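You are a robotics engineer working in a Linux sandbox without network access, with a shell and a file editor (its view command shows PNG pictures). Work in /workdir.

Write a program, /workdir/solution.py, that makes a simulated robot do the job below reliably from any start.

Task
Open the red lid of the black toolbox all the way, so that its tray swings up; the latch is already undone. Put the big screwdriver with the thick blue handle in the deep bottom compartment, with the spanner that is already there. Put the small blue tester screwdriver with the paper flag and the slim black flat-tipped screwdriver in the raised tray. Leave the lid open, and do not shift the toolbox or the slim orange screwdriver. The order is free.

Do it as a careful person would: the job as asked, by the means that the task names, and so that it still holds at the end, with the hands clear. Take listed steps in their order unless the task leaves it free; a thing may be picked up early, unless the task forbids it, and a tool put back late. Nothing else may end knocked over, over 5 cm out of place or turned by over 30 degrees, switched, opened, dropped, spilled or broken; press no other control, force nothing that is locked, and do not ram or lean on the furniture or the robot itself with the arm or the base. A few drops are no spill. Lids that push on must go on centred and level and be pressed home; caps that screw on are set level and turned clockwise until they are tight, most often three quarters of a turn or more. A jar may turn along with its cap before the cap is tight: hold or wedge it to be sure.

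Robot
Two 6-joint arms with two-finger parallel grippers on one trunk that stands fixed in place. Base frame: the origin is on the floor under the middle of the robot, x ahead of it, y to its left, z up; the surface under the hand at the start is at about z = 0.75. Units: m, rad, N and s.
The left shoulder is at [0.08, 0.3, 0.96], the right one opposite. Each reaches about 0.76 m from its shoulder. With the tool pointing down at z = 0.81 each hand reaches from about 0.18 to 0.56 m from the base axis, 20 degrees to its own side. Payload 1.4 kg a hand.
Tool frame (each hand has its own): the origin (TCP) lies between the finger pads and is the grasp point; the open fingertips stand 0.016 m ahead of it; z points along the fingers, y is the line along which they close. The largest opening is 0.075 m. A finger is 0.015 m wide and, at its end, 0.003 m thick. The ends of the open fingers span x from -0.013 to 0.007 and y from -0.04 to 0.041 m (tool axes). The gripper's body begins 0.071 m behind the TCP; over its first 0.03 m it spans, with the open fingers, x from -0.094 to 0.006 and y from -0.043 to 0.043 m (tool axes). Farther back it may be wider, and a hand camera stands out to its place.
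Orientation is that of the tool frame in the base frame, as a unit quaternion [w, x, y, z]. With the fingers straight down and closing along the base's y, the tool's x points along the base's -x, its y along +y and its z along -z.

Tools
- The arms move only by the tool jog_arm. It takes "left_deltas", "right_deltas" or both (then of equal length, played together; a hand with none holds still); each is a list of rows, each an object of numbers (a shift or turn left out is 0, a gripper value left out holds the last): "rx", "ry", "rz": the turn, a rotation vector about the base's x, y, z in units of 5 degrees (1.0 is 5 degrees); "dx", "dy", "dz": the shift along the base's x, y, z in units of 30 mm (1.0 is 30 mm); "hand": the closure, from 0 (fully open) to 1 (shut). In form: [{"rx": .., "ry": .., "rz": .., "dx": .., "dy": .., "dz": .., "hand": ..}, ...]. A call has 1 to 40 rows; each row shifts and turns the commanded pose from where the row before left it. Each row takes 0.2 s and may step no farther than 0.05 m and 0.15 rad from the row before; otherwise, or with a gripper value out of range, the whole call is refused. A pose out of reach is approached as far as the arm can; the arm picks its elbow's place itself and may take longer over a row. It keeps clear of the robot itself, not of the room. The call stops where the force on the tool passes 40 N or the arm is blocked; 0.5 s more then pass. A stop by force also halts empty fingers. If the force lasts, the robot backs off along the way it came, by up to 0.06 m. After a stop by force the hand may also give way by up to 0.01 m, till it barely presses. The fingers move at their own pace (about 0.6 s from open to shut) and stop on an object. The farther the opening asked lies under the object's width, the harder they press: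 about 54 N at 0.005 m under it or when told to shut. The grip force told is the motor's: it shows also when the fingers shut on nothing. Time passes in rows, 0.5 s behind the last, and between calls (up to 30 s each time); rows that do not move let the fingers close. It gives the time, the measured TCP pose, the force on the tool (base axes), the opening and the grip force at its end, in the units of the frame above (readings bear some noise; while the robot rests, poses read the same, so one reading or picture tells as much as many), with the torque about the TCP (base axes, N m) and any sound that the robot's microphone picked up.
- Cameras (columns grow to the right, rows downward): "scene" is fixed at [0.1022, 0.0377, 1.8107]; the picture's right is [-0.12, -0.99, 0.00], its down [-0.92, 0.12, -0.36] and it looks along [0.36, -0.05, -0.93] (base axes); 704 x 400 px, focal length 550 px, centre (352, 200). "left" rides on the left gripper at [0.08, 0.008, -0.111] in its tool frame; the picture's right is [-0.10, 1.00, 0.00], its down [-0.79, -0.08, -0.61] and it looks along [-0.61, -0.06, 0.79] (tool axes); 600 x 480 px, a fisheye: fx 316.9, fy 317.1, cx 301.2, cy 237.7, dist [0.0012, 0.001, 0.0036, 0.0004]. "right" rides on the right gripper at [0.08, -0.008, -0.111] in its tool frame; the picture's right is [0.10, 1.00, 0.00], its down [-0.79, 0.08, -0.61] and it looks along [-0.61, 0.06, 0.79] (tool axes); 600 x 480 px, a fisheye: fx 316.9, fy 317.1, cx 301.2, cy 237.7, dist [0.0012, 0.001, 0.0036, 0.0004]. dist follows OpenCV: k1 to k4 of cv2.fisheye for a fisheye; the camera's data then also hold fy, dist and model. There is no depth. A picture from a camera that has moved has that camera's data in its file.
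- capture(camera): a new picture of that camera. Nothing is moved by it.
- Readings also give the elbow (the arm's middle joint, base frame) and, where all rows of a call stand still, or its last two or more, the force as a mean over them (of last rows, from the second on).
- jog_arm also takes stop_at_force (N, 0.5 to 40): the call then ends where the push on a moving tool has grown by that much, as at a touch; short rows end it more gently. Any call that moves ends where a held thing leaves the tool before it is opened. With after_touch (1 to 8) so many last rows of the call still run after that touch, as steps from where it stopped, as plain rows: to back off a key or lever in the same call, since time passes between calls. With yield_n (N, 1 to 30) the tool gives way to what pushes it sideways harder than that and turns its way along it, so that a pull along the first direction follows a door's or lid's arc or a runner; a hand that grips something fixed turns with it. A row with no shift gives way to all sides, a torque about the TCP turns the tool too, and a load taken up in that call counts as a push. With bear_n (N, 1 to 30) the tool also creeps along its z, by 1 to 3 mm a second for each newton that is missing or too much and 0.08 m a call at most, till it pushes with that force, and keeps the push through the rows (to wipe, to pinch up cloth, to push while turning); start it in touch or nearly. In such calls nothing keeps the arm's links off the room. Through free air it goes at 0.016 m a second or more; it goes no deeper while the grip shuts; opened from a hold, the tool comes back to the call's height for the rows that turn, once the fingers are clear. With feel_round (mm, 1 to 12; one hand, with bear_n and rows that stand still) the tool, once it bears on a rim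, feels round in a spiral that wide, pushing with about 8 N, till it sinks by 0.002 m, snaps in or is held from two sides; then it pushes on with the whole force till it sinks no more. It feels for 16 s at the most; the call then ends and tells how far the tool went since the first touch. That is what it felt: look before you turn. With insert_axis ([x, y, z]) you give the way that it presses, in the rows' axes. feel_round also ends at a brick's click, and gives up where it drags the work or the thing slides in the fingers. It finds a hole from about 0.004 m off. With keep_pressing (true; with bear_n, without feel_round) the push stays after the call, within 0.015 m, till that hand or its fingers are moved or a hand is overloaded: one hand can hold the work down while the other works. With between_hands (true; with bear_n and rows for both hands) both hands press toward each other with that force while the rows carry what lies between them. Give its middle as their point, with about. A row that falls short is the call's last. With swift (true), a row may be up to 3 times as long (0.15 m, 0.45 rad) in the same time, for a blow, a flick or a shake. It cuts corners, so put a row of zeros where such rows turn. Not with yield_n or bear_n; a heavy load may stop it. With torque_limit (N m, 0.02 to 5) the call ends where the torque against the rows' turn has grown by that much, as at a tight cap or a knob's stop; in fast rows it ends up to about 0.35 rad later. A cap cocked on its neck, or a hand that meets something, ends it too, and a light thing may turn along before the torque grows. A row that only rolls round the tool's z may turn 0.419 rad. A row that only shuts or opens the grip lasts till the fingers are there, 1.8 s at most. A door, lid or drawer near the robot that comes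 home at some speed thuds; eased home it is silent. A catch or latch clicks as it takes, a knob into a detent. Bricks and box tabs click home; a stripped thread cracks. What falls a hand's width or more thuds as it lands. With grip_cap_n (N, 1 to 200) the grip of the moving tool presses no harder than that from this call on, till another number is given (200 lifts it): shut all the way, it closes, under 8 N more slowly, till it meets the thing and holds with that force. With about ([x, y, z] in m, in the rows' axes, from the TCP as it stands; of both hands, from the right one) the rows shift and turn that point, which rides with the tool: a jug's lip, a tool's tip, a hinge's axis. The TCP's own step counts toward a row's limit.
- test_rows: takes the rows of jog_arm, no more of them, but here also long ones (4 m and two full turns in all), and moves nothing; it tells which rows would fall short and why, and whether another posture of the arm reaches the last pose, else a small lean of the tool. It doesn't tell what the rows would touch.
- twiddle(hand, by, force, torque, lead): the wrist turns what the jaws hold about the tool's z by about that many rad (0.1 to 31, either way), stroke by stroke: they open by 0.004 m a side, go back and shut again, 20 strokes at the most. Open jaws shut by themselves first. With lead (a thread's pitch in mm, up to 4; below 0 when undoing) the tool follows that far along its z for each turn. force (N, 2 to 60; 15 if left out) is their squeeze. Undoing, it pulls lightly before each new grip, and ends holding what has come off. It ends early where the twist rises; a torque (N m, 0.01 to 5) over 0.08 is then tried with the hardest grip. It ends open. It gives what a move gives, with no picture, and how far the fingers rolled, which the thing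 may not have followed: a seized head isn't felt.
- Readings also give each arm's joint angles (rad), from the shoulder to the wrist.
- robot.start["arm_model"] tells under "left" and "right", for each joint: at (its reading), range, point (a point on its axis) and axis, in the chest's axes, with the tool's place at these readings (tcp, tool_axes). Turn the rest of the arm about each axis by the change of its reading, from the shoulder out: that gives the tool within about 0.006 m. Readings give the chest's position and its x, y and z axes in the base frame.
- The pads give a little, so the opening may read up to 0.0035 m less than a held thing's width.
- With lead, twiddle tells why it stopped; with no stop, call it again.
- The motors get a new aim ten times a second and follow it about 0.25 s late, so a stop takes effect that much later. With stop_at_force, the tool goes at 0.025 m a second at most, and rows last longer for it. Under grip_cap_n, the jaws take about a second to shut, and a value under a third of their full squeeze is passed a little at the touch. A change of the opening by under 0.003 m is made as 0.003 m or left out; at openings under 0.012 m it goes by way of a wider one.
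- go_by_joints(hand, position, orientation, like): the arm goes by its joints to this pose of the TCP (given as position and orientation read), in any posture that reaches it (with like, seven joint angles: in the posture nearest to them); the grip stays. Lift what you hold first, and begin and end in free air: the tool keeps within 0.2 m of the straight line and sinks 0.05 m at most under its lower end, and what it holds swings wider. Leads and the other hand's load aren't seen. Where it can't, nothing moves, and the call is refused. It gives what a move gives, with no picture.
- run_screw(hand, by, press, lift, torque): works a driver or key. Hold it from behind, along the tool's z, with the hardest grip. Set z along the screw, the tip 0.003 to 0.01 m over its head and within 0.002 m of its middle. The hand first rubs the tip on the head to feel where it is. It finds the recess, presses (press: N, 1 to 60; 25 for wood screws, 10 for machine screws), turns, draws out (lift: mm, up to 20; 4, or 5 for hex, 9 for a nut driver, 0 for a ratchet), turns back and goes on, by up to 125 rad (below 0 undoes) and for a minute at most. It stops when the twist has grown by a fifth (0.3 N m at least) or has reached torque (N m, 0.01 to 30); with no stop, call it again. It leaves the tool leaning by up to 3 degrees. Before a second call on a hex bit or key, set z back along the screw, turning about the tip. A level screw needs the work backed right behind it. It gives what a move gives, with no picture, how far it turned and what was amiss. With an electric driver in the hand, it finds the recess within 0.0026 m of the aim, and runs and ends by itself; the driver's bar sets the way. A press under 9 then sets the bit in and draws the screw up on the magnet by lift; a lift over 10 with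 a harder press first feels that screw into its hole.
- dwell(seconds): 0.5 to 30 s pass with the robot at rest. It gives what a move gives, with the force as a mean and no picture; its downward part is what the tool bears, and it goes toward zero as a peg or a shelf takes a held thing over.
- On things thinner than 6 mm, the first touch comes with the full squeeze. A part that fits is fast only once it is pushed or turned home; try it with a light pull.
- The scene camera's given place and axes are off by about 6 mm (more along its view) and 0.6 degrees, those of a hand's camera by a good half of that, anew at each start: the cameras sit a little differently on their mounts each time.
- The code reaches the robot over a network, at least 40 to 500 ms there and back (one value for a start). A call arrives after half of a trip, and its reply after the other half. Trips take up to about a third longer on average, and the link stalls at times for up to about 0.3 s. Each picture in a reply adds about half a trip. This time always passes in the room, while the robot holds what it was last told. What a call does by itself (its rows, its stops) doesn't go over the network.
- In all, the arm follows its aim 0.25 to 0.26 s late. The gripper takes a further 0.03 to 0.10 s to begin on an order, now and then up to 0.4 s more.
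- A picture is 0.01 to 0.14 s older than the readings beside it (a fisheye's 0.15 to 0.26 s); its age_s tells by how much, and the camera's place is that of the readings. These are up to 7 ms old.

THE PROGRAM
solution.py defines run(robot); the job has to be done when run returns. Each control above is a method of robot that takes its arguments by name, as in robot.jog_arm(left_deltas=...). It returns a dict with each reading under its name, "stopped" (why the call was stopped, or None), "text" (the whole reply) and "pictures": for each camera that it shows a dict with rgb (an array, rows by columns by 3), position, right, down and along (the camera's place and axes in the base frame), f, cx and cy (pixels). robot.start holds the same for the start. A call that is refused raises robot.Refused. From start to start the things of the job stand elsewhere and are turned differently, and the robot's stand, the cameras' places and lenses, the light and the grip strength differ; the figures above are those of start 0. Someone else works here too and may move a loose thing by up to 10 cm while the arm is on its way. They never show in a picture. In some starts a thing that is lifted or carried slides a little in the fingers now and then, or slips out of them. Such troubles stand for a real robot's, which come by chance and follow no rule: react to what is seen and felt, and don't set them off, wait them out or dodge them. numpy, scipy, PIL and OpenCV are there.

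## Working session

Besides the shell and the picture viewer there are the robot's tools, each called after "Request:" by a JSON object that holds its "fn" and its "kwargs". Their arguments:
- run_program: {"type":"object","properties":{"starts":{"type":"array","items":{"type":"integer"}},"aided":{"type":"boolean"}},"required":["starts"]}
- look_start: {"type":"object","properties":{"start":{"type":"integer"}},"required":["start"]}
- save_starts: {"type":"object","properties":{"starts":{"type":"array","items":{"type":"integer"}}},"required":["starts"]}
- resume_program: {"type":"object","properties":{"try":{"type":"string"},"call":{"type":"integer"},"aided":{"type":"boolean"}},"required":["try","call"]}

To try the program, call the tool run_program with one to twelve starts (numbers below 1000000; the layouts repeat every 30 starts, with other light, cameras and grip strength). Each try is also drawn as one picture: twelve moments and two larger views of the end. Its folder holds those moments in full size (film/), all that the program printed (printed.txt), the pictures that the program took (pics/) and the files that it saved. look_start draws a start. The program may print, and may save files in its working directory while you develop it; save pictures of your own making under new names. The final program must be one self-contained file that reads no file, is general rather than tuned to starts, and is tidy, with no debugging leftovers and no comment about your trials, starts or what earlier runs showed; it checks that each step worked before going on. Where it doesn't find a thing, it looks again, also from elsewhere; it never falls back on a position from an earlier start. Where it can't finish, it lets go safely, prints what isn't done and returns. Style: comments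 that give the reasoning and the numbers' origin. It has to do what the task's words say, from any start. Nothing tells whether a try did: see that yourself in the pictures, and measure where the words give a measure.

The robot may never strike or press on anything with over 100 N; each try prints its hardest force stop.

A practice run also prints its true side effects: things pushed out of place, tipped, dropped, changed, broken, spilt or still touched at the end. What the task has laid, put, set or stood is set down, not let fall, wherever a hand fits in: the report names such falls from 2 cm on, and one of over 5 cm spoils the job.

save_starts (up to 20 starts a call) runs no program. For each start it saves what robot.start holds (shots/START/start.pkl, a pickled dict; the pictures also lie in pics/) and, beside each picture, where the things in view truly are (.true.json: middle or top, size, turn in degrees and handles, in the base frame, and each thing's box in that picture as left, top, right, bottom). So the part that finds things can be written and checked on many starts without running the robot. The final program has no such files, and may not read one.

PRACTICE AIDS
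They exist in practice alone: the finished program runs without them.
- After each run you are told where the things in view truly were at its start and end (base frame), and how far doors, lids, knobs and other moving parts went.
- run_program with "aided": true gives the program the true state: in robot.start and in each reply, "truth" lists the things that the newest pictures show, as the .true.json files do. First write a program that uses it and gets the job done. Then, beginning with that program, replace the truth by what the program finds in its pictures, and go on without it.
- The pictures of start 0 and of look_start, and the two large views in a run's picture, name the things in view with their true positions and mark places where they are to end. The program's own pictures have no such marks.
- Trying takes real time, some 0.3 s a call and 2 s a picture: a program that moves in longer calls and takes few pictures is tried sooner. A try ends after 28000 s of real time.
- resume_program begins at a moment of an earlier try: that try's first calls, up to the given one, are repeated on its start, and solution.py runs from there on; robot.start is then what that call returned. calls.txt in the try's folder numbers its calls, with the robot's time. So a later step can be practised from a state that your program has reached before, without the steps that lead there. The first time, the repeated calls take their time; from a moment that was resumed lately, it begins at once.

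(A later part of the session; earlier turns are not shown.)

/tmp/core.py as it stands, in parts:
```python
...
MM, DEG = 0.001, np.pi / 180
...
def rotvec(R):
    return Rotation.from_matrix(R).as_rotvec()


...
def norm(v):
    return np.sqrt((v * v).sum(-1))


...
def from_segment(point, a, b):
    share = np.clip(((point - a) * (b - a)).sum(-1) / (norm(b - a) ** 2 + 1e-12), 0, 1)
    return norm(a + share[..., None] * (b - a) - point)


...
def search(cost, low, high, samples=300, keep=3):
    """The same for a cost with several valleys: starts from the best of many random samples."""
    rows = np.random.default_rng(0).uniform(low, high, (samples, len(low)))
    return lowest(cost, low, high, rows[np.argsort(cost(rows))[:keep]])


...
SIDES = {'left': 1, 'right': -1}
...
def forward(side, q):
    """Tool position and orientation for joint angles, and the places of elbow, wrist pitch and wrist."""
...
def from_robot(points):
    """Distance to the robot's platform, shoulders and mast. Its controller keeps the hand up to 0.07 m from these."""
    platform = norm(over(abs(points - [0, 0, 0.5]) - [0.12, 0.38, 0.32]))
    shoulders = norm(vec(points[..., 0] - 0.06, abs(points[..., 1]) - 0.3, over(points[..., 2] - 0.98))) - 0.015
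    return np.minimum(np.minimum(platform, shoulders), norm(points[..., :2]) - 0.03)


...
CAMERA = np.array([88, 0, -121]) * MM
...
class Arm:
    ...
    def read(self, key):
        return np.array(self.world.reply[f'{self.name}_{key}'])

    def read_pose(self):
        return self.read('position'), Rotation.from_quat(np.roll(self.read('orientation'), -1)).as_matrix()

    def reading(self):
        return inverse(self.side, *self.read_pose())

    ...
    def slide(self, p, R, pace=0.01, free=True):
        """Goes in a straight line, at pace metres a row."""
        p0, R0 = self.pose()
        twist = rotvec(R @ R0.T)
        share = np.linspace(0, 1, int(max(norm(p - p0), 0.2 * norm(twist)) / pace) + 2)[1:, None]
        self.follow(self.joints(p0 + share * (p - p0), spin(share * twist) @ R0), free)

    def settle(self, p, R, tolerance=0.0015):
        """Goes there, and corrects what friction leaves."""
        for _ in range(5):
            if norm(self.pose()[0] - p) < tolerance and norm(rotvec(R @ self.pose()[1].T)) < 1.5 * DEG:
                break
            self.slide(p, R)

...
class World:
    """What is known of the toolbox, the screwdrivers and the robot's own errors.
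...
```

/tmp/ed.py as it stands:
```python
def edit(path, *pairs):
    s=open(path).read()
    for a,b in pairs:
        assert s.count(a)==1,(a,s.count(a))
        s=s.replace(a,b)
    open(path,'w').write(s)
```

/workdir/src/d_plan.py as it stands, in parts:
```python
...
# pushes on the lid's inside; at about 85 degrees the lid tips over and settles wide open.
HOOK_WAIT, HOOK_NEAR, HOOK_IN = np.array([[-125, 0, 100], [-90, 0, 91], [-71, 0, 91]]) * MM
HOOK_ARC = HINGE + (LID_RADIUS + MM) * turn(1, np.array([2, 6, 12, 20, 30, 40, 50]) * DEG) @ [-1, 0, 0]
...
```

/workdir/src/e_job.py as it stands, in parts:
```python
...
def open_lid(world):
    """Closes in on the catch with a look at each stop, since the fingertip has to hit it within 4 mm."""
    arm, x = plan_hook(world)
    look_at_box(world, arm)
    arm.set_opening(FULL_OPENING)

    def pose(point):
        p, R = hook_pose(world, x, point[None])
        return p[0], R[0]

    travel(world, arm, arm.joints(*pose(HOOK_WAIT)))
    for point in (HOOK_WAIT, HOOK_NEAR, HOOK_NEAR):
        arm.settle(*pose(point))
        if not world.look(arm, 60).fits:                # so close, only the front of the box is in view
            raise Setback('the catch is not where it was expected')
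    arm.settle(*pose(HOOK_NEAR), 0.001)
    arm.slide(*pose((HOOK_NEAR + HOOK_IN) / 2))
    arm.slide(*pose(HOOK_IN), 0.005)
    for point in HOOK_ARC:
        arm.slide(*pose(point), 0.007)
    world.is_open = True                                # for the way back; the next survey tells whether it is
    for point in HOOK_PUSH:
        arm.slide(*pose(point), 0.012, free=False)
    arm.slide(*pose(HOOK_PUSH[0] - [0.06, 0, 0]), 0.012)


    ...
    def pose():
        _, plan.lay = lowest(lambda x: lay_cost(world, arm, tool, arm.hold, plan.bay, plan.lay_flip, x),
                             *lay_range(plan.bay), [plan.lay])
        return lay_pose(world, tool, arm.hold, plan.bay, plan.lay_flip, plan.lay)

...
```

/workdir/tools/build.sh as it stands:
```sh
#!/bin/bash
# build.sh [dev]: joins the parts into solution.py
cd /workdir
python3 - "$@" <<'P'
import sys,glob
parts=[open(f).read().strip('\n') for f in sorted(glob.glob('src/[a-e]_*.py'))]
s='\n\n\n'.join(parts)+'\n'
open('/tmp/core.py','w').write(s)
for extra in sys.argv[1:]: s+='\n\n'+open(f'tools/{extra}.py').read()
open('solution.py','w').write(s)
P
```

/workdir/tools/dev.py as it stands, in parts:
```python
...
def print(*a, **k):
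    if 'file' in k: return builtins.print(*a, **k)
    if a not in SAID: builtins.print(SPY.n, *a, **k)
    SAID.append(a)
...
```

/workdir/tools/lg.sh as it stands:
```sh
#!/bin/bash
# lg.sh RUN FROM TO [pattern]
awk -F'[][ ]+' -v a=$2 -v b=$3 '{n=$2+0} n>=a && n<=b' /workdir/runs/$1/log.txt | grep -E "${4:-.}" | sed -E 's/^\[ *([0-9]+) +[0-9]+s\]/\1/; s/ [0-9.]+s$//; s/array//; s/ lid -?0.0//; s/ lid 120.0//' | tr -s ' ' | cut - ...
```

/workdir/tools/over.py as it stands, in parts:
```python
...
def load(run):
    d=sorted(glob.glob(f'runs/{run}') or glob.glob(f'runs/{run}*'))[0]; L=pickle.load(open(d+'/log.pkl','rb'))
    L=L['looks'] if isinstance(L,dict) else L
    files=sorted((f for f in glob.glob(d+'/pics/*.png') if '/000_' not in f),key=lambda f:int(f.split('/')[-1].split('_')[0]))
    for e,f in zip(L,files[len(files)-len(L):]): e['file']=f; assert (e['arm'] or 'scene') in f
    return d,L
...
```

```bash
cd /workdir && cat > /tmp/q2.py <<'E'
import pickle, sys, glob, numpy as np
exec(open('/tmp/core.py').read())
np.set_printoptions(precision=3, suppress=True, linewidth=220)
rows=[]
for f in sorted(glob.glob('runs/0[2-4]*/log.pkl')):
    try: L=pickle.load(open(f,'rb'))
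    except Exception as e: continue
    if not isinstance(L,dict): continue
    for m in L['moves']:
        if 'target' in m and 'after' in m:
            side=SIDES[m['arm']]
            q=m['after']; p,R,links=forward(side,q); P,Q,l2=forward(side,m['target'])
            rows.append((f.split('/')[1],m['n'],from_robot(links[1]),from_robot(l2[1]),norm(p-P),links[1],m['free'],from_robot(links[2]),links[2]))
rows.sort(key=lambda r:r[2])
print(len(rows))
seen={}
for r in rows[:400]:
    seen.setdefault(r[0],0); seen[r[0]]+=1
    if seen[r[0]]<=3 and r[2]<0.112: print(r[0],r[1],'d %.3f tgt %.3f off %.0f'%(r[2],r[3],r[4]*1000),r[5],'w2 %.3f'%r[7],r[8])
print('big offs')
for r in rows:
    if r[4]>0.011 and r[6] and r[0] not in ('029_start81',): print(r[0],r[1],'d %.3f tgt %.3f off %.0f'%(r[2],r[3],r[4]*1000),r[5])
E
python3 /tmp/q2.py | head -70
```

```text
6893
022_start3 17 d 0.097 tgt 0.098 off 1 [0.15  0.062 0.912] w2 0.098 [ 0.175 -0.006  0.9  ]
022_start3 19 d 0.098 tgt 0.098 off 1 [0.149 0.06  0.913] w2 0.098 [ 0.175 -0.009  0.901]
022_start3 16 d 0.098 tgt 0.097 off 3 [0.149 0.061 0.914] w2 0.099 [ 0.175 -0.008  0.902]
029_start81 21 d 0.099 tgt 0.101 off 19 [ 0.169 -0.022  0.906] w2 0.108 [0.195 0.047 0.898]
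029_start81 18 d 0.099 tgt 0.101 off 19 [ 0.168 -0.022  0.907] w2 0.108 [0.195 0.047 0.898]
029_start81 19 d 0.099 tgt 0.101 off 19 [ 0.168 -0.022  0.907] w2 0.108 [0.195 0.047 0.898]
027_start81 12 d 0.101 tgt 0.100 off 1 [0.169 0.025 0.909] w2 0.107 [ 0.196 -0.043  0.895]
023_start9 14 d 0.102 tgt 0.101 off 1 [0.165 0.033 0.912] w2 0.104 [ 0.191 -0.034  0.896]
040_start200013 21 d 0.102 tgt 0.104 off 1 [0.154 0.07  0.917] w2 0.105 [0.182 0.003 0.905]
040_start200013 20 d 0.103 tgt 0.104 off 2 [0.154 0.071 0.917] w2 0.104 [0.182 0.003 0.904]
040_start200013 23 d 0.103 tgt 0.104 off 1 [0.153 0.07  0.917] w2 0.104 [0.181 0.003 0.905]
040_start200079 14 d 0.103 tgt 0.102 off 1 [0.164 0.025 0.913] w2 0.104 [ 0.189 -0.042  0.897]
025_start21 14 d 0.103 tgt 0.102 off 1 [0.172 0.022 0.909] w2 0.109 [ 0.199 -0.045  0.895]
023_start9 13 d 0.104 tgt 0.101 off 2 [0.166 0.035 0.913] w2 0.105 [ 0.193 -0.032  0.896]
040_start200079 13 d 0.104 tgt 0.102 off 2 [0.165 0.025 0.913] w2 0.104 [ 0.19  -0.042  0.896]
022_start5 16 d 0.104 tgt 0.105 off 1 [0.162 0.075 0.915] w2 0.108 [0.192 0.009 0.9  ]
022_start5 18 d 0.104 tgt 0.106 off 3 [0.161 0.075 0.916] w2 0.106 [0.191 0.01  0.899]
022_start5 24 d 0.105 tgt 0.106 off 1 [0.161 0.075 0.917] w2 0.108 [0.191 0.009 0.902]
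025_start21 13 d 0.105 tgt 0.102 off 2 [0.173 0.022 0.911] w2 0.111 [ 0.2   -0.045  0.897]
040_start200079 16 d 0.106 tgt 0.106 off 3 [0.191 0.018 0.899] w2 0.121 [ 0.222 -0.048  0.885]
025_start16 13 d 0.107 tgt 0.107 off 4 [ 0.179 -0.046  0.909] w2 0.112 [ 0.202 -0.115  0.896]
023_start9 19 d 0.107 tgt 0.106 off 2 [0.194 0.022 0.897] w2 0.123 [ 0.225 -0.043  0.883]
025_start16 12 d 0.107 tgt 0.107 off 2 [ 0.177 -0.046  0.91 ] w2 0.112 [ 0.201 -0.115  0.897]
025_start16 14 d 0.107 tgt 0.107 off 0 [ 0.178 -0.048  0.91 ] w2 0.113 [ 0.202 -0.117  0.898]
025_start20 13 d 0.107 tgt 0.107 off 1 [ 0.176 -0.042  0.911] w2 0.117 [ 0.2   -0.112  0.906]
028_start778820 13 d 0.107 tgt 0.108 off 2 [ 0.181 -0.04   0.909] w2 0.120 [ 0.205 -0.11   0.904]
028_start724985 17 d 0.108 tgt 0.109 off 1 [ 0.159 -0.065  0.921] w2 0.103 [0.186 0.001 0.899]
027_start62 12 d 0.108 tgt 0.106 off 1 [ 0.188 -0.054  0.904] w2 0.120 [ 0.213 -0.123  0.897]
028_start724985 14 d 0.109 tgt 0.108 off 1 [ 0.159 -0.066  0.921] w2 0.103 [ 0.186 -0.001  0.899]
028_start778820 14 d 0.109 tgt 0.108 off 1 [ 0.181 -0.041  0.91 ] w2 0.121 [ 0.206 -0.11   0.905]
025_start20 12 d 0.109 tgt 0.107 off 3 [ 0.176 -0.042  0.913] w2 0.119 [ 0.2   -0.112  0.908]
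028_start778820 12 d 0.109 tgt 0.108 off 2 [ 0.181 -0.04   0.91 ] w2 0.121 [ 0.206 -0.11   0.905]
028_start724985 18 d 0.110 tgt 0.111 off 0 [ 0.167 -0.064  0.919] w2 0.109 [0.196 0.001 0.899]
022_start48 13 d 0.111 tgt 0.110 off 0 [ 0.185 -0.055  0.91 ] w2 0.125 [ 0.209 -0.125  0.907]
027_start81 14 d 0.111 tgt 0.111 off 1 [0.201 0.019 0.896] w2 0.131 [ 0.234 -0.047  0.884]
big offs
022_start48 30 d 0.266 tgt 0.262 off 11 [ 0.297 -0.056  1.019]
025_start45 31 d 0.283 tgt 0.279 off 17 [0.321 0.034 1.019]
025_start17 28 d 0.312 tgt 0.309 off 16 [0.362 0.035 1.017]
024_start23 30 d 0.350 tgt 0.345 off 18 [ 0.408 -0.083  1.02 ]
028_start778820 60 d 0.422 tgt 0.420 off 11 [ 0.485 -0.213  1.036]
033_start19 194 d 0.449 tgt 0.451 off 13 [ 0.472 -0.081  1.183]
```

```bash
cd /workdir && for f in runs/02[5-9]*/log.txt runs/03*/log.txt; do n=$(grep PLAN $f | grep -c ' table '); [ $n -gt 0 ] && echo "$(dirname $f | cut -d/ -f2): $(grep PLAN $f | sed -E 's/.*PLAN the ([a-z]+) [a-z ]*: (left|right) cost ([0-9.]+).*\] (table|tray|bottom).*/\1-\2-\3-\4/' | tr '\n' ' ')"; done; sed -n 1,40p tools/plans.py
```

```text
026_start27: big-left-10.6-table big-right-5.2-bottom slim-left-7.6-tray blue-right-5.0-tray 
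026_start28: big-left-14.6-table big-right-8.4-bottom slim-left-6.9-tray blue-right-6.5-tray 
027_start66: big-right-9.9-bottom slim-left-10.6-table slim-right-4.3-tray blue-right-5.5-tray 
028_start268853: big-left-26.0-table big-right-19.7-bottom slim-left-12.0-table slim-right-6.7-tray blue-right-8.1-tray 
028_start776839: big-left-39.0-table big-right-28.0-bottom slim-left-15.9-table slim-right-9.7-tray blue-right-12.1-tray 
028_start883388: big-left-11.8-table big-right-6.4-bottom slim-left-6.5-tray blue-right-5.3-tray 
029_start66: big-right-9.1-bottom slim-left-10.6-table slim-right-4.5-tray blue-right-5.6-tray blue-right-7.4-tray 
033_start19: big-left-38.0-table big-right-27.5-bottom slim-left-15.0-table slim-right-9.6-tray blue-right-12.0-tray 
034_start19: big-right-37.5-bottom slim-left-15.5-table slim-right-10.6-tray blue-right-11.0-tray 
039_start100086: big-right-10.0-bottom slim-left-10.7-table slim-right-4.4-tray blue-right-6.0-tray 
"""plans.py [hook] LAYOUT...: plans the job offline from the true places"""
import sys,pickle,time
exec(open('/tmp/core.py').read())
np.set_printoptions(precision=0,suppress=True,linewidth=200)
L=pickle.load(open('tools/L.pkl','rb'))
NAMES=['big cross-head screwdriver','slim flat screwdriver','mains tester screwdriver','slim cross-head screwdriver']
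BAY={BOTTOM:'bot',TRAY:'tra',TABLETOP:'tab'}
class Robot: start=pickle.load(open('shots/0/start.pkl','rb'))
w=World(Robot); Q={}
Arm.posture=lambda a: Q[a.name]; W={}
Arm.opening=lambda a: W[a.name]
def route(arm,goal):
    t0=time.time()
    try: q,room=plan_route(w,arm,goal); r=f'{len(q)}/{room.min()/MM:.0f}/{room[len(room)//4:-len(room)//4].min()/MM:.0f}'
    except Setback: r='NOROUTE'
    Q[arm.name]=goal; return r
def setup(s):
    w.x[:]=0; w.x[:2]=L[s]['toolbox lid']['centre'][:2]; w.tools=screwdrivers(); w.is_open=False
    for t,n in zip(w.tools,NAMES): t.middle=np.r_[L[s][n]['centre'][:2],TABLE+t.thickness/2]; t.heading=L[s][n]['yaw']*DEG; t.bay=TABLETOP
    for a in w.arms: Q[a.name]=mirrored(a,PARKED); W[a.name]=0.075; a.tool=None
    v=View(pickle.load(open(f'shots/{s}/start.pkl','rb'))['pictures']['scene'],None); w.is_open=True; w.hide_box(v); w.is_open=False
    v.free&=v.silhouette(np.array([[x,y,TABLE] for x in (.26,.9) for y in (-.7,.7)]),0)
    v.inland=cv2.distanceTransform(v.free,cv2.DIST_L2,3); w.overview=v
def carry(t):
    out=''
    for k in range(3):
        for a in w.arms: Q[a.name]=mirrored(a,PARKED)
        try: pl=plan_carry(w,t,k<2)
        except Setback as e: return out+f' |NOWAY {t.name[4:7]}'
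        arm=pl.arm; W[arm.name]=spread(t); p,R=grasp_pose(t,pl.grasp_flip,pl.grasp)
        r1=route(arm,arm.joints(p-STAND_OFF*R[:,2],R)); arm.tool,arm.hold=t,in_hand(t,p,R); W[arm.name]=t.thickness; t.bay=None
        P,R2=lay_pose(w,t,arm.hold,pl.bay,pl.lay_flip,pl.lay); r2=route(arm,arm.joints(P,R2)); arm.tool=None
        t.middle,t.heading=laid(w,t,pl.bay,pl.lay_flip,pl.lay); t.bay=pl.bay
        out+=f' |{t.name[4:7]} {arm.name[0]}{BAY[pl.bay]} {pl.cost:.0f} {r2}'+(' NOROUTE1' if r1=='NOROUTE' else '')
        if t.bay!=TABLETOP: break
    return out
if __name__=='__main__':
  only=sys.argv[1]=='hook'
  for s in map(int,sys.argv[1+only:]):
    setup(s)
```

```bash
cd /workdir && cp -r src /tmp/src_v6 && python3 - <<'E'
exec(open('/tmp/ed.py').read())
edit('src/d_plan.py',("HOOK_WAIT, HOOK_NEAR, HOOK_IN = np.array([[-125, 0, 100], [-90, 0, 91], [-71, 0, 91]]) * MM",
 "HOOK_WAIT, HOOK_NEAR, HOOK_LAST, HOOK_IN = np.array([[-125, 0, 100], [-90, 0, 91], [-81, 0, 91], [-71, 0, 91]]) * MM"))
edit('src/e_job.py',("""    arm.settle(*pose(HOOK_NEAR), 0.001)
    arm.slide(*pose((HOOK_NEAR + HOOK_IN) / 2))
""","""    arm.settle(*pose(HOOK_LAST), 0.001)                 # 3 mm short, as friction can bend a 10 mm step by half of it
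"""))
E
awk 'length>120 {print FILENAME": "FNR}' src/*.py; tools/build.sh dev; python3 -c "
for s in (300003,300005,300021,300019,300023,300001,300010,300015): print(s%30,end=' ')"
```

```text
3 5 21 19 23 1 10 15 
```

Request:
{"fn": "run_program", "kwargs": {"starts": [300003,300005,300021,300019,300023,300001,300010,300015]}}

```text
start 300003: the program ran to its end; ended at 281 s after 116 calls; force stops 0; side effects: none; picture: runs/041_start300003/film.png
truly, at the start (base frame, m): toolbox lid middle [0.459, -0.05, 0.871], turned to -0.0 degrees (shut 0.0, open 120.0); big cross-head screwdriver middle [0.37, 0.226, 0.76], turned -90.0 degrees; mains tester screwdriver middle [0.567, -0.282, 0.756], turned 11.0 degrees; toolbox tray inside top [0.466, -0.075, 0.834], turned -90.0 degrees; slim flat screwdriver middle [0.488, 0.252, 0.755], turned 38.0 degrees; slim cross-head screwdriver middle [0.528, -0.45, 0.755], turned 0.0 degrees; tester flag label middle [0.589, -0.298, 0.754], turned to 4.0 degrees (shut 0.0, open 170.0); toolbox latch middle [0.382, -0.05, 0.81], turned to 160.0 degrees (shut 0.0, open 160.0); toolbox handle middle [0.488, -0.05, 0.88], turned to -0.0 degrees (shut 0.0, open 90.0); toolbox middle [0.456, -0.05, 0.797], turned -90.0 degrees; right cable port cover middle [0.8, -0.399, 0.738], turned -90.0 degrees
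truly, at the end (base frame, m): toolbox lid middle [0.594, -0.05, 0.897], turned to 120.0 degrees (shut 0.0, open 120.0); big cross-head screwdriver middle [0.43, -0.046, 0.763], turned -99.0 degrees; toolbox bottom top [0.448, -0.05, 0.754], turned -90.0 degrees; mains tester screwdriver middle [0.54, -0.075, 0.868], turned 90.0 degrees; toolbox tray inside top [0.541, -0.075, 0.862], turned -90.0 degrees; slim flat screwdriver middle [0.568, -0.054, 0.867], turned -87.0 degrees
truly, parts that move: toolbox lid turns from 0 (shut) to 120 (open) degrees: -0 at the start, -0 to 120 on the way, 120 at the end; tester flag label turns from 0 (shut) to 170 (open) degrees: 4 at the start, -14.9 to 4.1 on the way, -14.9 at the end; toolbox latch turns from 0 (shut) to 160 (open) degrees: 160 at the start, 160 to 160 on the way, 160 at the end; toolbox handle turns from 0 (shut) to 90 (open) degrees: -0 at the start, -0 to -0 on the way, 0 at the end; left tray link turns from 0 (shut) to 120 (open) degrees: 120 at the start, 120 to 120 on the way, 120 at the end; toolbox tray turns from 0 (shut) to 120 (open) degrees: 120 at the start, 120 to 120 on the way, 120 at the end; right tray link turns from 0 (shut) to 120 (open) degrees: 120 at the start, 120 to 120 on the way, 120 at the end
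116 Done: the lid is open and the screwdrivers are in their places.
116 END cpu 49

start 300005: the program ran to its end; ended at 248 s after 120 calls; force stops 0; side effects: none; picture: runs/041_start300005/film.png
truly, at the start (base frame, m): toolbox lid middle [0.455, -0.05, 0.871], turned to -0.0 degrees (shut 0.0, open 120.0); big cross-head screwdriver middle [0.366, 0.226, 0.76], turned -90.0 degrees; mains tester screwdriver middle [0.539, -0.399, 0.756], turned 164.0 degrees; toolbox tray inside top [0.462, -0.075, 0.834], turned -90.0 degrees; slim flat screwdriver middle [0.576, 0.219, 0.755], turned -92.0 degrees; tester flag label middle [0.527, -0.374, 0.754], turned to 4.0 degrees (shut 0.0, open 170.0); slim cross-head screwdriver middle [0.524, -0.45, 0.755], turned 0.0 degrees; toolbox latch middle [0.378, -0.05, 0.81], turned to 160.0 degrees (shut 0.0, open 160.0); toolbox handle middle [0.484, -0.05, 0.88], turned to -0.0 degrees (shut 0.0, open 90.0); toolbox middle [0.452, -0.05, 0.797], turned -90.0 degrees; right cable port cover middle [0.8, -0.399, 0.738], turned -90.0 degrees
truly, at the end (base frame, m): toolbox lid middle [0.59, -0.05, 0.897], turned to 120.0 degrees (shut 0.0, open 120.0); big cross-head screwdriver middle [0.429, -0.052, 0.763], turned -90.0 degrees; toolbox bottom top [0.444, -0.05, 0.754], turned -90.0 degrees; mains tester screwdriver middle [0.556, -0.088, 0.868], turned 94.0 degrees; toolbox tray inside top [0.537, -0.075, 0.862], turned -90.0 degrees; slim flat screwdriver middle [0.529, -0.065, 0.867], turned -100.0 degrees
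truly, parts that move: toolbox lid turns from 0 (shut) to 120 (open) degrees: -0 at the start, -0 to 120 on the way, 120 at the end; tester flag label turns from 0 (shut) to 170 (open) degrees: 4 at the start, -42.6 to 4.1 on the way, -42.6 at the end; toolbox latch turns from 0 (shut) to 160 (open) degrees: 160 at the start, 160 to 160 on the way, 160 at the end; toolbox handle turns from 0 (shut) to 90 (open) degrees: -0 at the start, -0 to -0 on the way, 0 at the end; toolbox tray turns from 0 (shut) to 120 (open) degrees: 120 at the start, 120 to 120 on the way, 120 at the end; right tray link turns from 0 (shut) to 120 (open) degrees: 120 at the start, 120 to 120 on the way, 120 at the end; left tray link turns from 0 (shut) to 120 (open) degrees: 120 at the start, 120 to 120 on the way, 120 at the end
120 Done: the lid is open and the screwdrivers are in their places.
120 END cpu 47

start 300021: the program ran to its end; ended at 269 s after 126 calls; force stops 0; side effects: none; picture: runs/041_start300021/film.png
truly, at the start (base frame, m): toolbox lid middle [0.492, 0.0, 0.871], turned to -0.0 degrees (shut 0.0, open 120.0); big cross-head screwdriver middle [0.403, 0.276, 0.76], turned -90.0 degrees; mains tester screwdriver middle [0.471, -0.25, 0.756], turned 0.0 degrees; toolbox tray inside top [0.499, -0.025, 0.834], turned -90.0 degrees; slim flat screwdriver middle [0.618, 0.305, 0.755], turned -88.0 degrees; tester flag label middle [0.489, -0.27, 0.754], turned to 4.0 degrees (shut 0.0, open 170.0); slim cross-head screwdriver middle [0.561, -0.4, 0.755], turned 0.0 degrees; toolbox latch middle [0.415, 0.0, 0.81], turned to 160.0 degrees (shut 0.0, open 160.0); toolbox handle middle [0.521, 0.0, 0.88], turned to -0.0 degrees (shut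 0.0, open 90.0); toolbox middle [0.489, 0.0, 0.797], turned -90.0 degrees
truly, at the end (base frame, m): toolbox lid middle [0.624, -0.002, 0.897], turned to 120.0 degrees (shut 0.0, open 120.0); big cross-head screwdriver middle [0.466, 0.0, 0.763], turned -94.0 degrees; toolbox bottom top [0.478, 0.0, 0.754], turned -90.0 degrees; mains tester screwdriver middle [0.593, -0.022, 0.868], turned 91.0 degrees; toolbox tray inside top [0.571, -0.026, 0.862], turned -90.0 degrees; slim flat screwdriver middle [0.553, -0.014, 0.867], turned -101.0 degrees
truly, parts that move: toolbox lid turns from 0 (shut) to 120 (open) degrees: -0 at the start, -0 to 120 on the way, 120 at the end; tester flag label turns from 0 (shut) to 170 (open) degrees: 4 at the start, -62.9 to 4.1 on the way, -62.9 at the end; toolbox latch turns from 0 (shut) to 160 (open) degrees: 160 at the start, 160 to 160 on the way, 160 at the end; toolbox handle turns from 0 (shut) to 90 (open) degrees: -0 at the start, -0 to 0.1 on the way, 0.1 at the end; toolbox tray turns from 0 (shut) to 120 (open) degrees: 120 at the start, 120 to 120 on the way, 120 at the end; right tray link turns from 0 (shut) to 120 (open) degrees: 120 at the start, 120 to 120 on the way, 120 at the end; left tray link turns from 0 (shut) to 120 (open) degrees: 120 at the start, 120 to 120 on the way, 120 at the end
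126 Done: the lid is open and the screwdrivers are in their places.
126 END cpu 50

start 300019: the program ran to its end; ended at 369 s after 170 calls; force stops 0; side effects: none; picture: runs/041_start300019/film.png
truly, at the start (base frame, m): toolbox lid middle [0.662, -0.05, 0.871], turned to -0.0 degrees (shut 0.0, open 120.0); big cross-head screwdriver middle [0.5, 0.157, 0.76], turned 121.0 degrees; mains tester screwdriver middle [0.569, -0.334, 0.756], turned 8.0 degrees; toolbox tray inside top [0.669, -0.075, 0.834], turned -90.0 degrees; slim flat screwdriver middle [0.639, 0.245, 0.755], turned -14.0 degrees; tester flag label middle [0.59, -0.352, 0.754], turned to 4.0 degrees (shut 0.0, open 170.0); toolbox latch middle [0.585, -0.05, 0.81], turned to 160.0 degrees (shut 0.0, open 160.0); slim cross-head screwdriver middle [0.731, -0.45, 0.755], turned 0.0 degrees; toolbox middle [0.659, -0.05, 0.797], turned -90.0 degrees; toolbox handle middle [0.691, -0.05, 0.88], turned to -0.0 degrees (shut 0.0, open 90.0)
truly, at the end (base frame, m): toolbox lid middle [0.797, -0.051, 0.897], turned to 120.0 degrees (shut 0.0, open 120.0); big cross-head screwdriver middle [0.663, -0.073, 0.775], turned 93.0 degrees; toolbox bottom top [0.651, -0.05, 0.754], turned -90.0 degrees; mains tester screwdriver middle [0.756, -0.09, 0.868], turned 94.0 degrees; toolbox tray inside top [0.745, -0.075, 0.862], turned -90.0 degrees; slim flat screwdriver middle [0.765, -0.064, 0.867], turned 95.0 degrees
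truly, parts that move: toolbox lid turns from 0 (shut) to 120 (open) degrees: -0 at the start, -0 to 120 on the way, 120 at the end; tester flag label turns from 0 (shut) to 170 (open) degrees: 4 at the start, -10.2 to 4.1 on the way, -10.2 at the end; toolbox latch turns from 0 (shut) to 160 (open) degrees: 160 at the start, 160 to 160 on the way, 160 at the end; toolbox handle turns from 0 (shut) to 90 (open) degrees: -0 at the start, -0 to 0.1 on the way, 0.1 at the end; left tray link turns from 0 (shut) to 120 (open) degrees: 120 at the start, 120 to 120 on the way, 120 at the end; toolbox tray turns from 0 (shut) to 120 (open) degrees: 120 at the start, 120 to 120 on the way, 120 at the end; right tray link turns from 0 (shut) to 120 (open) degrees: 120 at the start, 120 to 120 on the way, 120 at the end
170 Done: the lid is open and the screwdrivers are in their places.
170 END cpu 86

start 300023: the program ran to its end; ended at 441 s after 173 calls; force stops 0; side effects: none; picture: runs/041_start300023/film.png
truly, at the start (base frame, m): toolbox lid middle [0.649, -0.1, 0.871], turned to -0.0 degrees (shut 0.0, open 120.0); big cross-head screwdriver middle [0.531, 0.264, 0.76], turned -86.0 degrees; mains tester screwdriver middle [0.635, -0.371, 0.756], turned -78.0 degrees; toolbox tray inside top [0.656, -0.125, 0.834], turned -90.0 degrees; slim flat screwdriver middle [0.539, 0.145, 0.755], turned -169.0 degrees; tester flag label middle [0.619, -0.393, 0.754], turned to 4.0 degrees (shut 0.0, open 170.0); toolbox latch middle [0.572, -0.1, 0.81], turned to 160.0 degrees (shut 0.0, open 160.0); toolbox middle [0.646, -0.1, 0.797], turned -90.0 degrees; toolbox handle middle [0.678, -0.1, 0.88], turned to -0.0 degrees (shut 0.0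, open 90.0); slim cross-head screwdriver middle [0.718, -0.5, 0.755], turned 0.0 degrees
truly, at the end (base frame, m): toolbox lid middle [0.784, -0.1, 0.897], turned to 120.0 degrees (shut 0.0, open 120.0); big cross-head screwdriver middle [0.648, -0.115, 0.774], turned 88.0 degrees; toolbox bottom top [0.638, -0.1, 0.754], turned -90.0 degrees; mains tester screwdriver middle [0.731, -0.118, 0.868], turned 103.0 degrees; toolbox tray inside top [0.731, -0.125, 0.862], turned -90.0 degrees; slim flat screwdriver middle [0.754, -0.113, 0.867], turned 95.0 degrees
truly, parts that move: toolbox lid turns from 0 (shut) to 120 (open) degrees: -0 at the start, -0 to 120 on the way, 120 at the end; tester flag label turns from 0 (shut) to 170 (open) degrees: 4 at the start, -10.5 to 4.1 on the way, -10.5 at the end; toolbox latch turns from 0 (shut) to 160 (open) degrees: 160 at the start, 160 to 160 on the way, 160 at the end; toolbox handle turns from 0 (shut) to 90 (open) degrees: -0 at the start, -0 to -0 on the way, 0 at the end; left tray link turns from 0 (shut) to 120 (open) degrees: 120 at the start, 120 to 120 on the way, 120 at the end; toolbox tray turns from 0 (shut) to 120 (open) degrees: 120 at the start, 120 to 120 on the way, 120 at the end; right tray link turns from 0 (shut) to 120 (open) degrees: 120 at the start, 120 to 120 on the way, 120 at the end
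173 Done: the lid is open and the screwdrivers are in their places.
173 END cpu 87

start 300001: the program ran to its end; ended at 234 s after 111 calls; force stops 0; side effects: none; picture: runs/041_start300001/film.png
truly, at the start (base frame, m): toolbox lid middle [0.416, -0.1, 0.871], turned to -0.0 degrees (shut 0.0, open 120.0); big cross-head screwdriver middle [0.327, 0.176, 0.76], turned -90.0 degrees; mains tester screwdriver middle [0.395, -0.35, 0.756], turned 0.0 degrees; toolbox tray inside top [0.423, -0.125, 0.834], turned -90.0 degrees; slim flat screwdriver middle [0.543, 0.21, 0.755], turned -88.0 degrees; tester flag label middle [0.413, -0.37, 0.754], turned to 4.0 degrees (shut 0.0, open 170.0); toolbox handle middle [0.445, -0.1, 0.88], turned to -0.0 degrees (shut 0.0, open 90.0); toolbox latch middle [0.339, -0.1, 0.81], turned to 160.0 degrees (shut 0.0, open 160.0); toolbox middle [0.413, -0.1, 0.797], turned -90.0 degrees; slim cross-head screwdriver middle [0.485, -0.5, 0.755], turned 0.0 degrees
truly, at the end (base frame, m): toolbox lid middle [0.551, -0.1, 0.897], turned to 120.0 degrees (shut 0.0, open 120.0); big cross-head screwdriver middle [0.398, -0.099, 0.768], turned -89.0 degrees; toolbox bottom top [0.405, -0.1, 0.754], turned -90.0 degrees; mains tester screwdriver middle [0.483, -0.129, 0.868], turned -87.0 degrees; toolbox tray inside top [0.498, -0.125, 0.862], turned -90.0 degrees; slim flat screwdriver middle [0.513, -0.105, 0.866], turned -84.0 degrees; slim cross-head screwdriver middle [0.485, -0.5, 0.755], turned 0.0 degrees
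truly, parts that move: toolbox lid turns from 0 (shut) to 120 (open) degrees: -0 at the start, -0 to 120 on the way, 120 at the end; tester flag label turns from 0 (shut) to 170 (open) degrees: 4 at the start, -59.5 to 4.1 on the way, -59.5 at the end; toolbox handle turns from 0 (shut) to 90 (open) degrees: -0 at the start, -0 to -0 on the way, 0 at the end; toolbox latch turns from 0 (shut) to 160 (open) degrees: 160 at the start, 160 to 160 on the way, 160 at the end; toolbox tray turns from 0 (shut) to 120 (open) degrees: 120 at the start, 120 to 120 on the way, 120 at the end; left tray link turns from 0 (shut) to 120 (open) degrees: 120 at the start, 120 to 120 on the way, 120 at the end; right tray link turns from 0 (shut) to 120 (open) degrees: 120 at the start, 120 to 120 on the way, 120 at the end
111 Done: the lid is open and the screwdrivers are in their places.
111 END cpu 51

start 300010: the program ran to its end; ended at 315 s after 131 calls; force stops 0; side effects: none; picture: runs/041_start300010/film.png
truly, at the start (base frame, m): toolbox lid middle [0.539, 0.044, 0.871], turned to -0.0 degrees (shut 0.0, open 120.0); big cross-head screwdriver middle [0.477, 0.302, 0.76], turned -43.0 degrees; mains tester screwdriver middle [0.584, -0.22, 0.756], turned -42.0 degrees; toolbox tray inside top [0.546, 0.019, 0.834], turned -90.0 degrees; slim flat screwdriver middle [0.613, 0.21, 0.755], turned 175.0 degrees; tester flag label middle [0.585, -0.247, 0.754], turned to 4.0 degrees (shut 0.0, open 170.0); slim cross-head screwdriver middle [0.608, -0.356, 0.755], turned 0.0 degrees; toolbox latch middle [0.462, 0.044, 0.81], turned to 160.0 degrees (shut 0.0, open 160.0); toolbox handle middle [0.568, 0.044, 0.88], turned to -0.0 degrees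 (shut 0.0, open 90.0); toolbox middle [0.536, 0.044, 0.797], turned -90.0 degrees; right cable port cover middle [0.8, -0.399, 0.738], turned -90.0 degrees
truly, at the end (base frame, m): toolbox lid middle [0.674, 0.044, 0.897], turned to 120.0 degrees (shut 0.0, open 120.0); big cross-head screwdriver middle [0.517, 0.051, 0.763], turned -93.0 degrees; toolbox bottom top [0.528, 0.044, 0.754], turned -90.0 degrees; mains tester screwdriver middle [0.628, 0.019, 0.868], turned 97.0 degrees; toolbox tray inside top [0.621, 0.019, 0.862], turned -90.0 degrees; slim flat screwdriver middle [0.601, 0.039, 0.867], turned 86.0 degrees
truly, parts that move: toolbox lid turns from 0 (shut) to 120 (open) degrees: -0 at the start, -0 to 120 on the way, 120 at the end; tester flag label turns from 0 (shut) to 170 (open) degrees: 4 at the start, 3.6 to 4.1 on the way, 3.6 at the end; toolbox latch turns from 0 (shut) to 160 (open) degrees: 160 at the start, 160 to 160 on the way, 160 at the end; toolbox handle turns from 0 (shut) to 90 (open) degrees: -0 at the start, -0 to -0 on the way, 0 at the end; toolbox tray turns from 0 (shut) to 120 (open) degrees: 120 at the start, 120 to 120 on the way, 120 at the end; left tray link turns from 0 (shut) to 120 (open) degrees: 120 at the start, 120 to 120 on the way, 120 at the end; right tray link turns from 0 (shut) to 120 (open) degrees: 120 at the start, 120 to 120 on the way, 120 at the end
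131 Done: the lid is open and the screwdrivers are in their places.
131 END cpu 53

start 300015: the program ran to its end; ended at 325 s after 139 calls; force stops 0; side effects: none; picture: runs/041_start300015/film.png
truly, at the start (base frame, m): toolbox lid middle [0.539, 0.145, 0.871], turned to -0.0 degrees (shut 0.0, open 120.0); big cross-head screwdriver middle [0.45, 0.421, 0.76], turned -90.0 degrees; mains tester screwdriver middle [0.558, -0.081, 0.756], turned -91.0 degrees; toolbox tray inside top [0.546, 0.12, 0.834], turned -90.0 degrees; slim flat screwdriver middle [0.53, 0.426, 0.755], turned 114.0 degrees; toolbox latch middle [0.462, 0.145, 0.81], turned to 160.0 degrees (shut 0.0, open 160.0); toolbox handle middle [0.568, 0.145, 0.88], turned to -0.0 degrees (shut 0.0, open 90.0); toolbox middle [0.536, 0.145, 0.797], turned -90.0 degrees; slim cross-head screwdriver middle [0.608, -0.255, 0.755], turned 0.0 degrees; tester flag label middle [0.538, -0.099, 0.754], turned to 4.0 degrees (shut 0.0, open 170.0); right cable port cover middle [0.8, -0.349, 0.738], turned -90.0 degrees
truly, at the end (base frame, m): toolbox lid middle [0.674, 0.145, 0.897], turned to 120.0 degrees (shut 0.0, open 120.0); big cross-head screwdriver middle [0.518, 0.151, 0.766], turned -93.0 degrees; toolbox bottom top [0.528, 0.145, 0.754], turned -90.0 degrees; mains tester screwdriver middle [0.64, 0.128, 0.868], turned -80.0 degrees; toolbox tray inside top [0.621, 0.12, 0.862], turned -90.0 degrees; slim flat screwdriver middle [0.625, 0.127, 0.867], turned 98.0 degrees
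truly, parts that move: toolbox lid turns from 0 (shut) to 120 (open) degrees: -0 at the start, -0 to 120 on the way, 120 at the end; toolbox latch turns from 0 (shut) to 160 (open) degrees: 160 at the start, 160 to 160 on the way, 160 at the end; toolbox handle turns from 0 (shut) to 90 (open) degrees: -0 at the start, -0 to -0 on the way, 0 at the end; tester flag label turns from 0 (shut) to 170 (open) degrees: 4 at the start, -54.1 to 4.3 on the way, -54.1 at the end; toolbox tray turns from 0 (shut) to 120 (open) degrees: 120 at the start, 120 to 120 on the way, 120 at the end; right tray link turns from 0 (shut) to 120 (open) degrees: 120 at the start, 120 to 120 on the way, 120 at the end; left tray link turns from 0 (shut) to 120 (open) degrees: 120 at the start, 120 to 120 on the way, 120 at the end
139 Done: the lid is open and the screwdrivers are in their places.
139 END cpu 66
```

```bash
cd /workdir && W=130 tools/lg.sh 041_start300021 9 40 'rows|HOOK' | grep -v route | head -40; W=120 tools/lg.sh 041_start300021 9 200 'fit scene open=True' | awk '$6>100' | cut -c1-100; for r in runs/041_*; do echo $r $(grep -c HOOK $r/log.txt) $(grep -E "rows . to \[ ?-(9[0-9]|8[0-9])\.[0-9] +-?[0-9.]+ +12[0-9]\.[0-9]\]" $r/log.txt | sed -E 's/.*to \[ ?(-[0-9.]+).*off \[([^]]*)\].*/\1:(\2)/' | tr -s ' ' | tr '\n' ' '); done
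```

```text
9 HOOK right [ -0. 0. 87. -90.]
10 right rows 28 to [-138. 12. 291.5] off [-2.2 0.2 0.3] [-0. 0.1 0.1] F [-2.2 -4.6 -2.3] w 75.0
13 right rows 21 to [-137.5 -5. 138.2] off [ 0. -0.5 0.5] [-0.1 0.3 -0.1] F [0.1 1.8 0. ] w 75.0
15 right rows 4 to [-102.5 -5. 129.2] off [-17.7 2.4 6.2] [-0.6 0.4 0.9] F [-2. -2. 2.7] w 75.0
16 right rows 2 to [-102.5 -5. 129.2] off [-17.6 2.5 6.2] [-0.6 0.4 0.9] F [-0.2 -1.2 2.7] w 75.0
17 right rows 2 to [-102.5 -5. 129.2] off [-17.8 2.6 6.3] [-0.6 0.4 0.9] F [-1.5 -0.8 0.8] w 75.0
18 right rows 2 to [-102.5 -5. 129.2] off [-16.8 3.6 5.9] [-0.5 0.4 1. ] F [-1.6 -1.6 3.3] w 75.0
19 right rows 2 to [-102.5 -5. 129.2] off [-16.6 3.6 5.9] [-0.5 0.4 1. ] F [-0.9 -0.8 2. ] w 75.0
21 right rows 2 to [-102.5 -5. 129.2] off [-16.2 3.2 5.3] [-0.4 0.3 1. ] F [-2.5 -1.7 0.9] w 75.0
22 right rows 2 to [-102.5 -5. 129.2] off [-13.9 2.5 5.3] [-0.3 0.2 0.7] F [-1.9 -0.9 -0.4] w 75.0
23 right rows 2 to [-102.5 -5. 129.2] off [-12.7 2.1 4.9] [-0.3 0.2 0.7] F [-2.3 -2. 2.7] w 75.0
24 right rows 2 to [-102.5 -5. 129.2] off [-8.6 1.4 5. ] [0.1 0.1 0.5] F [-1.7 -3.1 0.7] w 75.0
25 right rows 2 to [-102.5 -5. 129.2] off [-9. 1.7 5. ] [0. 0.1 0.4] F [-0.8 -1.8 3. ] w 75.0
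27 right rows 2 to [-93.5 -5. 129.2] off [-7.4 1.2 4.1] [ 0.5 -0.2 0.2] F [-1.7 -1. 2.7] w 75.0
28 right rows 1 to [-93.5 -5. 129.2] off [-5.8 0.4 0.2] [-0.7 0.2 0.2] F [-1.3 -2.2 1.6] w 75.0
29 right rows 1 to [-93.5 -5. 129.2] off [-3.7 1.1 1. ] [-0.1 0. 0.1] F [-1. -1.2 2.2] w 75.0
30 right rows 1 to [-93.5 -5. 129.2] off [-2.1 0.6 0.9] [-0.1 0.1 0.1] F [-1.8 -1.4 2.4] w 75.0
31 right rows 1 to [-93.5 -5. 129.2] off [-2. 0.6 0.9] [-0.1 0.1 0.1] F [-1.1 -1.8 2.6] w 75.0
32 right rows 3 to [-83.5 -5. 129.2] off [-1.6 -0.1 -0.5] [-0.3 0. 0. ] F [-1.7 -1.3 2.8] w 75.0
33 right rows 2 to [-83.4 -5. 138.3] off [-1.3 -0.4 -2.1] [-0.4 0.3 -0. ] F [ 0.1 2.5 -4.1] w 75.0
34 right rows 2 to [-82.7 -5. 148.5] off [-1.2 -0.2 -2.5] [-0.6 0.6 0. ] F [ 0.2 2.9 -4.4] w 75.0
35 right rows 3 to [-80.3 -5. 163.6] off [-0.6 -0.6 -3.1] [-0.1 0.2 0. ] F [ 0.2 3.1 -4.6] w 75.0
36 right rows 4 to [-74.7 -5. 183.1] off [-0.8 -0.8 -2.5] [-0.1 0.3 0.1] F [-1. 0.7 -3.6] w 75.0
37 right rows 5 to [-64. -5. 206.2] off [ 0.9 0.1 -0.4] [-0.2 0.1 -0.2] F [-0.6 0.1 -3.9] w 75.0
38 right rows 4 to [-49.4 -5. 227.1] off [ 0.5 -0.1 -0.3] [ 0. 0.1 -0.3] F [-0.8 0.1 -3.6] w 75.0
39 right rows 4 to [-31.4 -5. 245. ] off [-0.2 -0.1 0.5] [ 0.2 -0.2 -0.3] F [-0.7 0.3 -3.6] w 75.0
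40 right rows 3 to [ -2.5 -5. 245.2] off [ 0.2 -1. 2.4] [ 0.6 -0.2 0.2] F [-4.1 -5. 1.3] w 75.0
45 fit scene open=True good 176 share 0.79 box [480.2 7.6 0.2]
45 fit scene open=True good 176 share 0.79 box [480.2 7.6 0.2]
74 fit scene open=True good 177 share 0.80 box [483.2 1.9 -0.6]
74 fit scene open=True good 177 share 0.80 box [483.2 1.9 -0.6]
99 fit scene open=True good 180 share 0.81 box [487. -0.6 -1.1]
99 fit scene open=True good 180 share 0.81 box [487. -0.6 -1.1]
126 fit scene open=True good 177 share 0.80 box [486.4 -2.4 -1.1]
126 fit scene open=True good 177 share 0.80 box [486.4 -2.4 -1.1]
runs/041_start300001 1
runs/041_start300003 1 -91.9:(-0.3 1. 0.4) -91.9:(0.2 0.1 0.3) -81.9:(-0.5 0.5 0.2)
runs/041_start300005 1
runs/041_start300010 1 -93.2:( 1.2 -0.4 2.3) -93.2:( 0.3 -0.1 1.6) -93.2:( 0.3 -0.9 1.3) -93.2:( 0. 0.3 -0.3) -83.2:(-1.2 0.3 0.3)
runs/041_start300015 1 -93.5:( 0.7 -0.4 -0.1) -83.5:( 0.8 -1. 1.2)
runs/041_start300019 1 -92.2:(0.5 0.1 2.7) -92.2:(-0.4 0. -1.8) -92.2:(-0. -0.5 -3.3) -92.2:(-0.9 1.1 -2.4) -92.2:( 0.1 -0.5 -2.5) -82.2:(1. 0.1 2.8)
runs/041_start300021 1 -93.5:(-7.4 1.2 4.1) -93.5:(-5.8 0.4 0.2) -93.5:(-3.7 1.1 1. ) -93.5:(-2.1 0.6 0.9) -93.5:(-2. 0.6 0.9) -83.5:(-1.6 -0.1 -0.5)
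runs/041_start300023 1 -93.5:(-0.7 0.5 0.7) -93.5:(-0.3 0. 0.3) -83.5:( 0.2 -0.1 1. )
```

```bash
cd /workdir && tools/build.sh && cat /tmp/core.py > solution.py && cat >> solution.py <<'E'


def run(robot):
    import pickle
    w = World(robot); out = []
    for arm in w.arms[1:]:
        for pitch in (-1.5, -1.4, -1.3, -1.15, -1.0, -0.8, -0.5):
            for roll in (-1.9, -1.57, -1.2, -0.6, 0, 0.3, 0.6, 0.9, 1.2, 1.4, 1.6, 1.8, 2.0):
                qs = np.array([[0, 0.5, 1.5, pitch, yaw, roll] for yaw in np.linspace(0, -1.43, 36)])
                qs = np.vstack([np.linspace(arm.reading(), qs[0], 5)[1:-1], qs])
                p0, R0 = arm.read_pose(); rows = []
                for q in qs:
                    p, R, _ = forward(arm.side, q)
                    step = np.r_[(p - p0) / 0.03, rotvec(R @ R0.T) / (5 * DEG)]
                    rows.append(dict(zip(('dx', 'dy', 'dz', 'rx', 'ry', 'rz'), step.tolist()))); p0, R0 = p, R
                try: text = robot.test_rows(**{f'{arm.name}_deltas': rows})['text']
                except robot.Refused as e: text = 'REF ' + str(e)
                out.append((arm.name, qs, text))
    pickle.dump(out, open('probe.pkl', 'wb'))
E
```

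```text
(no output)
```

Request:
{"fn": "run_program", "kwargs": {"starts": [21], "aided": true}}

```text
start 21: the program ran to its end; ended at 17 s after 91 calls; force stops 0; side effects: toolbox lid was not taken as far as it goes; picture: runs/042_start21/film.png
truly, at the start (base frame, m): toolbox lid middle [0.492, 0.0, 0.871], turned to -0.0 degrees (shut 0.0, open 120.0); big cross-head screwdriver middle [0.403, 0.276, 0.76], turned -90.0 degrees; mains tester screwdriver middle [0.471, -0.25, 0.756], turned 0.0 degrees; toolbox tray inside top [0.499, -0.025, 0.834], turned -90.0 degrees; slim flat screwdriver middle [0.618, 0.305, 0.755], turned -88.0 degrees; tester flag label middle [0.489, -0.27, 0.754], turned to 4.0 degrees (shut 0.0, open 170.0); slim cross-head screwdriver middle [0.561, -0.4, 0.755], turned 0.0 degrees; toolbox latch middle [0.415, 0.0, 0.81], turned to 160.0 degrees (shut 0.0, open 160.0); toolbox handle middle [0.521, 0.0, 0.88], turned to -0.0 degrees (shut 0.0, open 90.0); toolbox middle [0.489, 0.0, 0.797], turned -90.0 degrees
truly, at the end (base frame, m): toolbox lid middle [0.492, 0.0, 0.871], turned to -0.0 degrees (shut 0.0, open 120.0); big cross-head screwdriver middle [0.403, 0.276, 0.76], turned -90.0 degrees; mains tester screwdriver middle [0.471, -0.25, 0.756], turned 0.0 degrees; toolbox tray inside top [0.499, -0.025, 0.834], turned -90.0 degrees; slim flat screwdriver middle [0.618, 0.305, 0.755], turned -88.0 degrees; tester flag label middle [0.489, -0.27, 0.754], turned to 4.0 degrees (shut 0.0, open 170.0); slim cross-head screwdriver middle [0.561, -0.4, 0.755], turned 0.0 degrees; toolbox latch middle [0.415, 0.0, 0.81], turned to 160.0 degrees (shut 0.0, open 160.0); toolbox handle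 middle [0.521, 0.0, 0.88], turned to -0.0 degrees (shut 0.0, open 90.0); toolbox middle [0.489, 0.0, 0.797], turned -90.0 degrees
truly, parts that move: toolbox lid turns from 0 (shut) to 120 (open) degrees: -0 at the start, -0 to -0 on the way, -0 at the end; tester flag label turns from 0 (shut) to 170 (open) degrees: 4 at the start, 4 to 4 on the way, 4 at the end; toolbox latch turns from 0 (shut) to 160 (open) degrees: 160 at the start, 160 to 160 on the way, 160 at the end; toolbox handle turns from 0 (shut) to 90 (open) degrees: -0 at the start, -0 to -0 on the way, -0 at the end
```

```bash
cd /workdir && python3 - <<'E'
import pickle,re,numpy as np
exec(open('/tmp/core.py').read())
P=pickle.load(open('runs/042_start21/probe.pkl','rb'))
print(P[10][2][:600]); print('--')
tab={}
for name,qs,t in P:
    m=re.search(r'row (\d+)[^:]*: ([^;)]*)',t)
    key=qs[-1][3]
    if m:
        k=int(m[1])-1; q=qs[k]; p,R,l=forward(-1,q)
        tab.setdefault(key,[]).append('%5.2f/%3.0f%s'%(q[4],1000*from_segment(p+R@CAMERA,l[0],l[1]),'' if 'body' in m[2] else '?'))
    else:
        q=qs[-1]; p,R,l=forward(-1,q)
        tab.setdefault(key,[]).append('   ok/%3.0f'%(1000*from_segment(p+R@CAMERA,l[0],l[1])))
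print('     ',' '.join('%9.2f'%r for r in (-1.9, -1.57, -1.2, -0.6, 0, 0.3, 0.6, 0.9, 1.2, 1.4, 1.6, 1.8, 2.0)))
for k,v in tab.items(): print('%5.2f'%k,' '.join(v))
E
```

```text
every row is in reach
--
          -1.90     -1.57     -1.20     -0.60      0.00      0.30      0.60      0.90      1.20      1.40      1.60      1.80      2.00
-1.50    ok/211    ok/213    ok/210    ok/192    ok/161    ok/143    ok/123    ok/104    ok/ 89    ok/ 83    ok/ 79    ok/ 73    ok/ 66
-1.40    ok/211    ok/213    ok/210    ok/192    ok/161    ok/143    ok/123    ok/104    ok/ 89    ok/ 83    ok/ 78    ok/ 71    ok/ 64
-1.30    ok/211    ok/213    ok/210    ok/192    ok/161    ok/143    ok/123    ok/104    ok/ 89    ok/ 83    ok/ 77    ok/ 69    ok/ 63
-1.15    ok/211    ok/213    ok/210    ok/192    ok/161    ok/143    ok/123    ok/104    ok/ 89    ok/ 82    ok/ 74    ok/ 66    ok/ 63
-1.00    ok/211    ok/213    ok/210    ok/192    ok/161    ok/143    ok/123    ok/104    ok/ 89    ok/ 81    ok/ 72    ok/ 65    ok/ 64
-0.80    ok/211    ok/213    ok/210    ok/192    ok/161    ok/143    ok/123    ok/104    ok/ 89    ok/ 78    ok/ 68    ok/ 64    ok/ 68
-0.50    ok/211    ok/213    ok/210    ok/192    ok/161    ok/143    ok/123    ok/104    ok/ 85    ok/ 72    ok/ 65    ok/ 66    ok/ 76
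```

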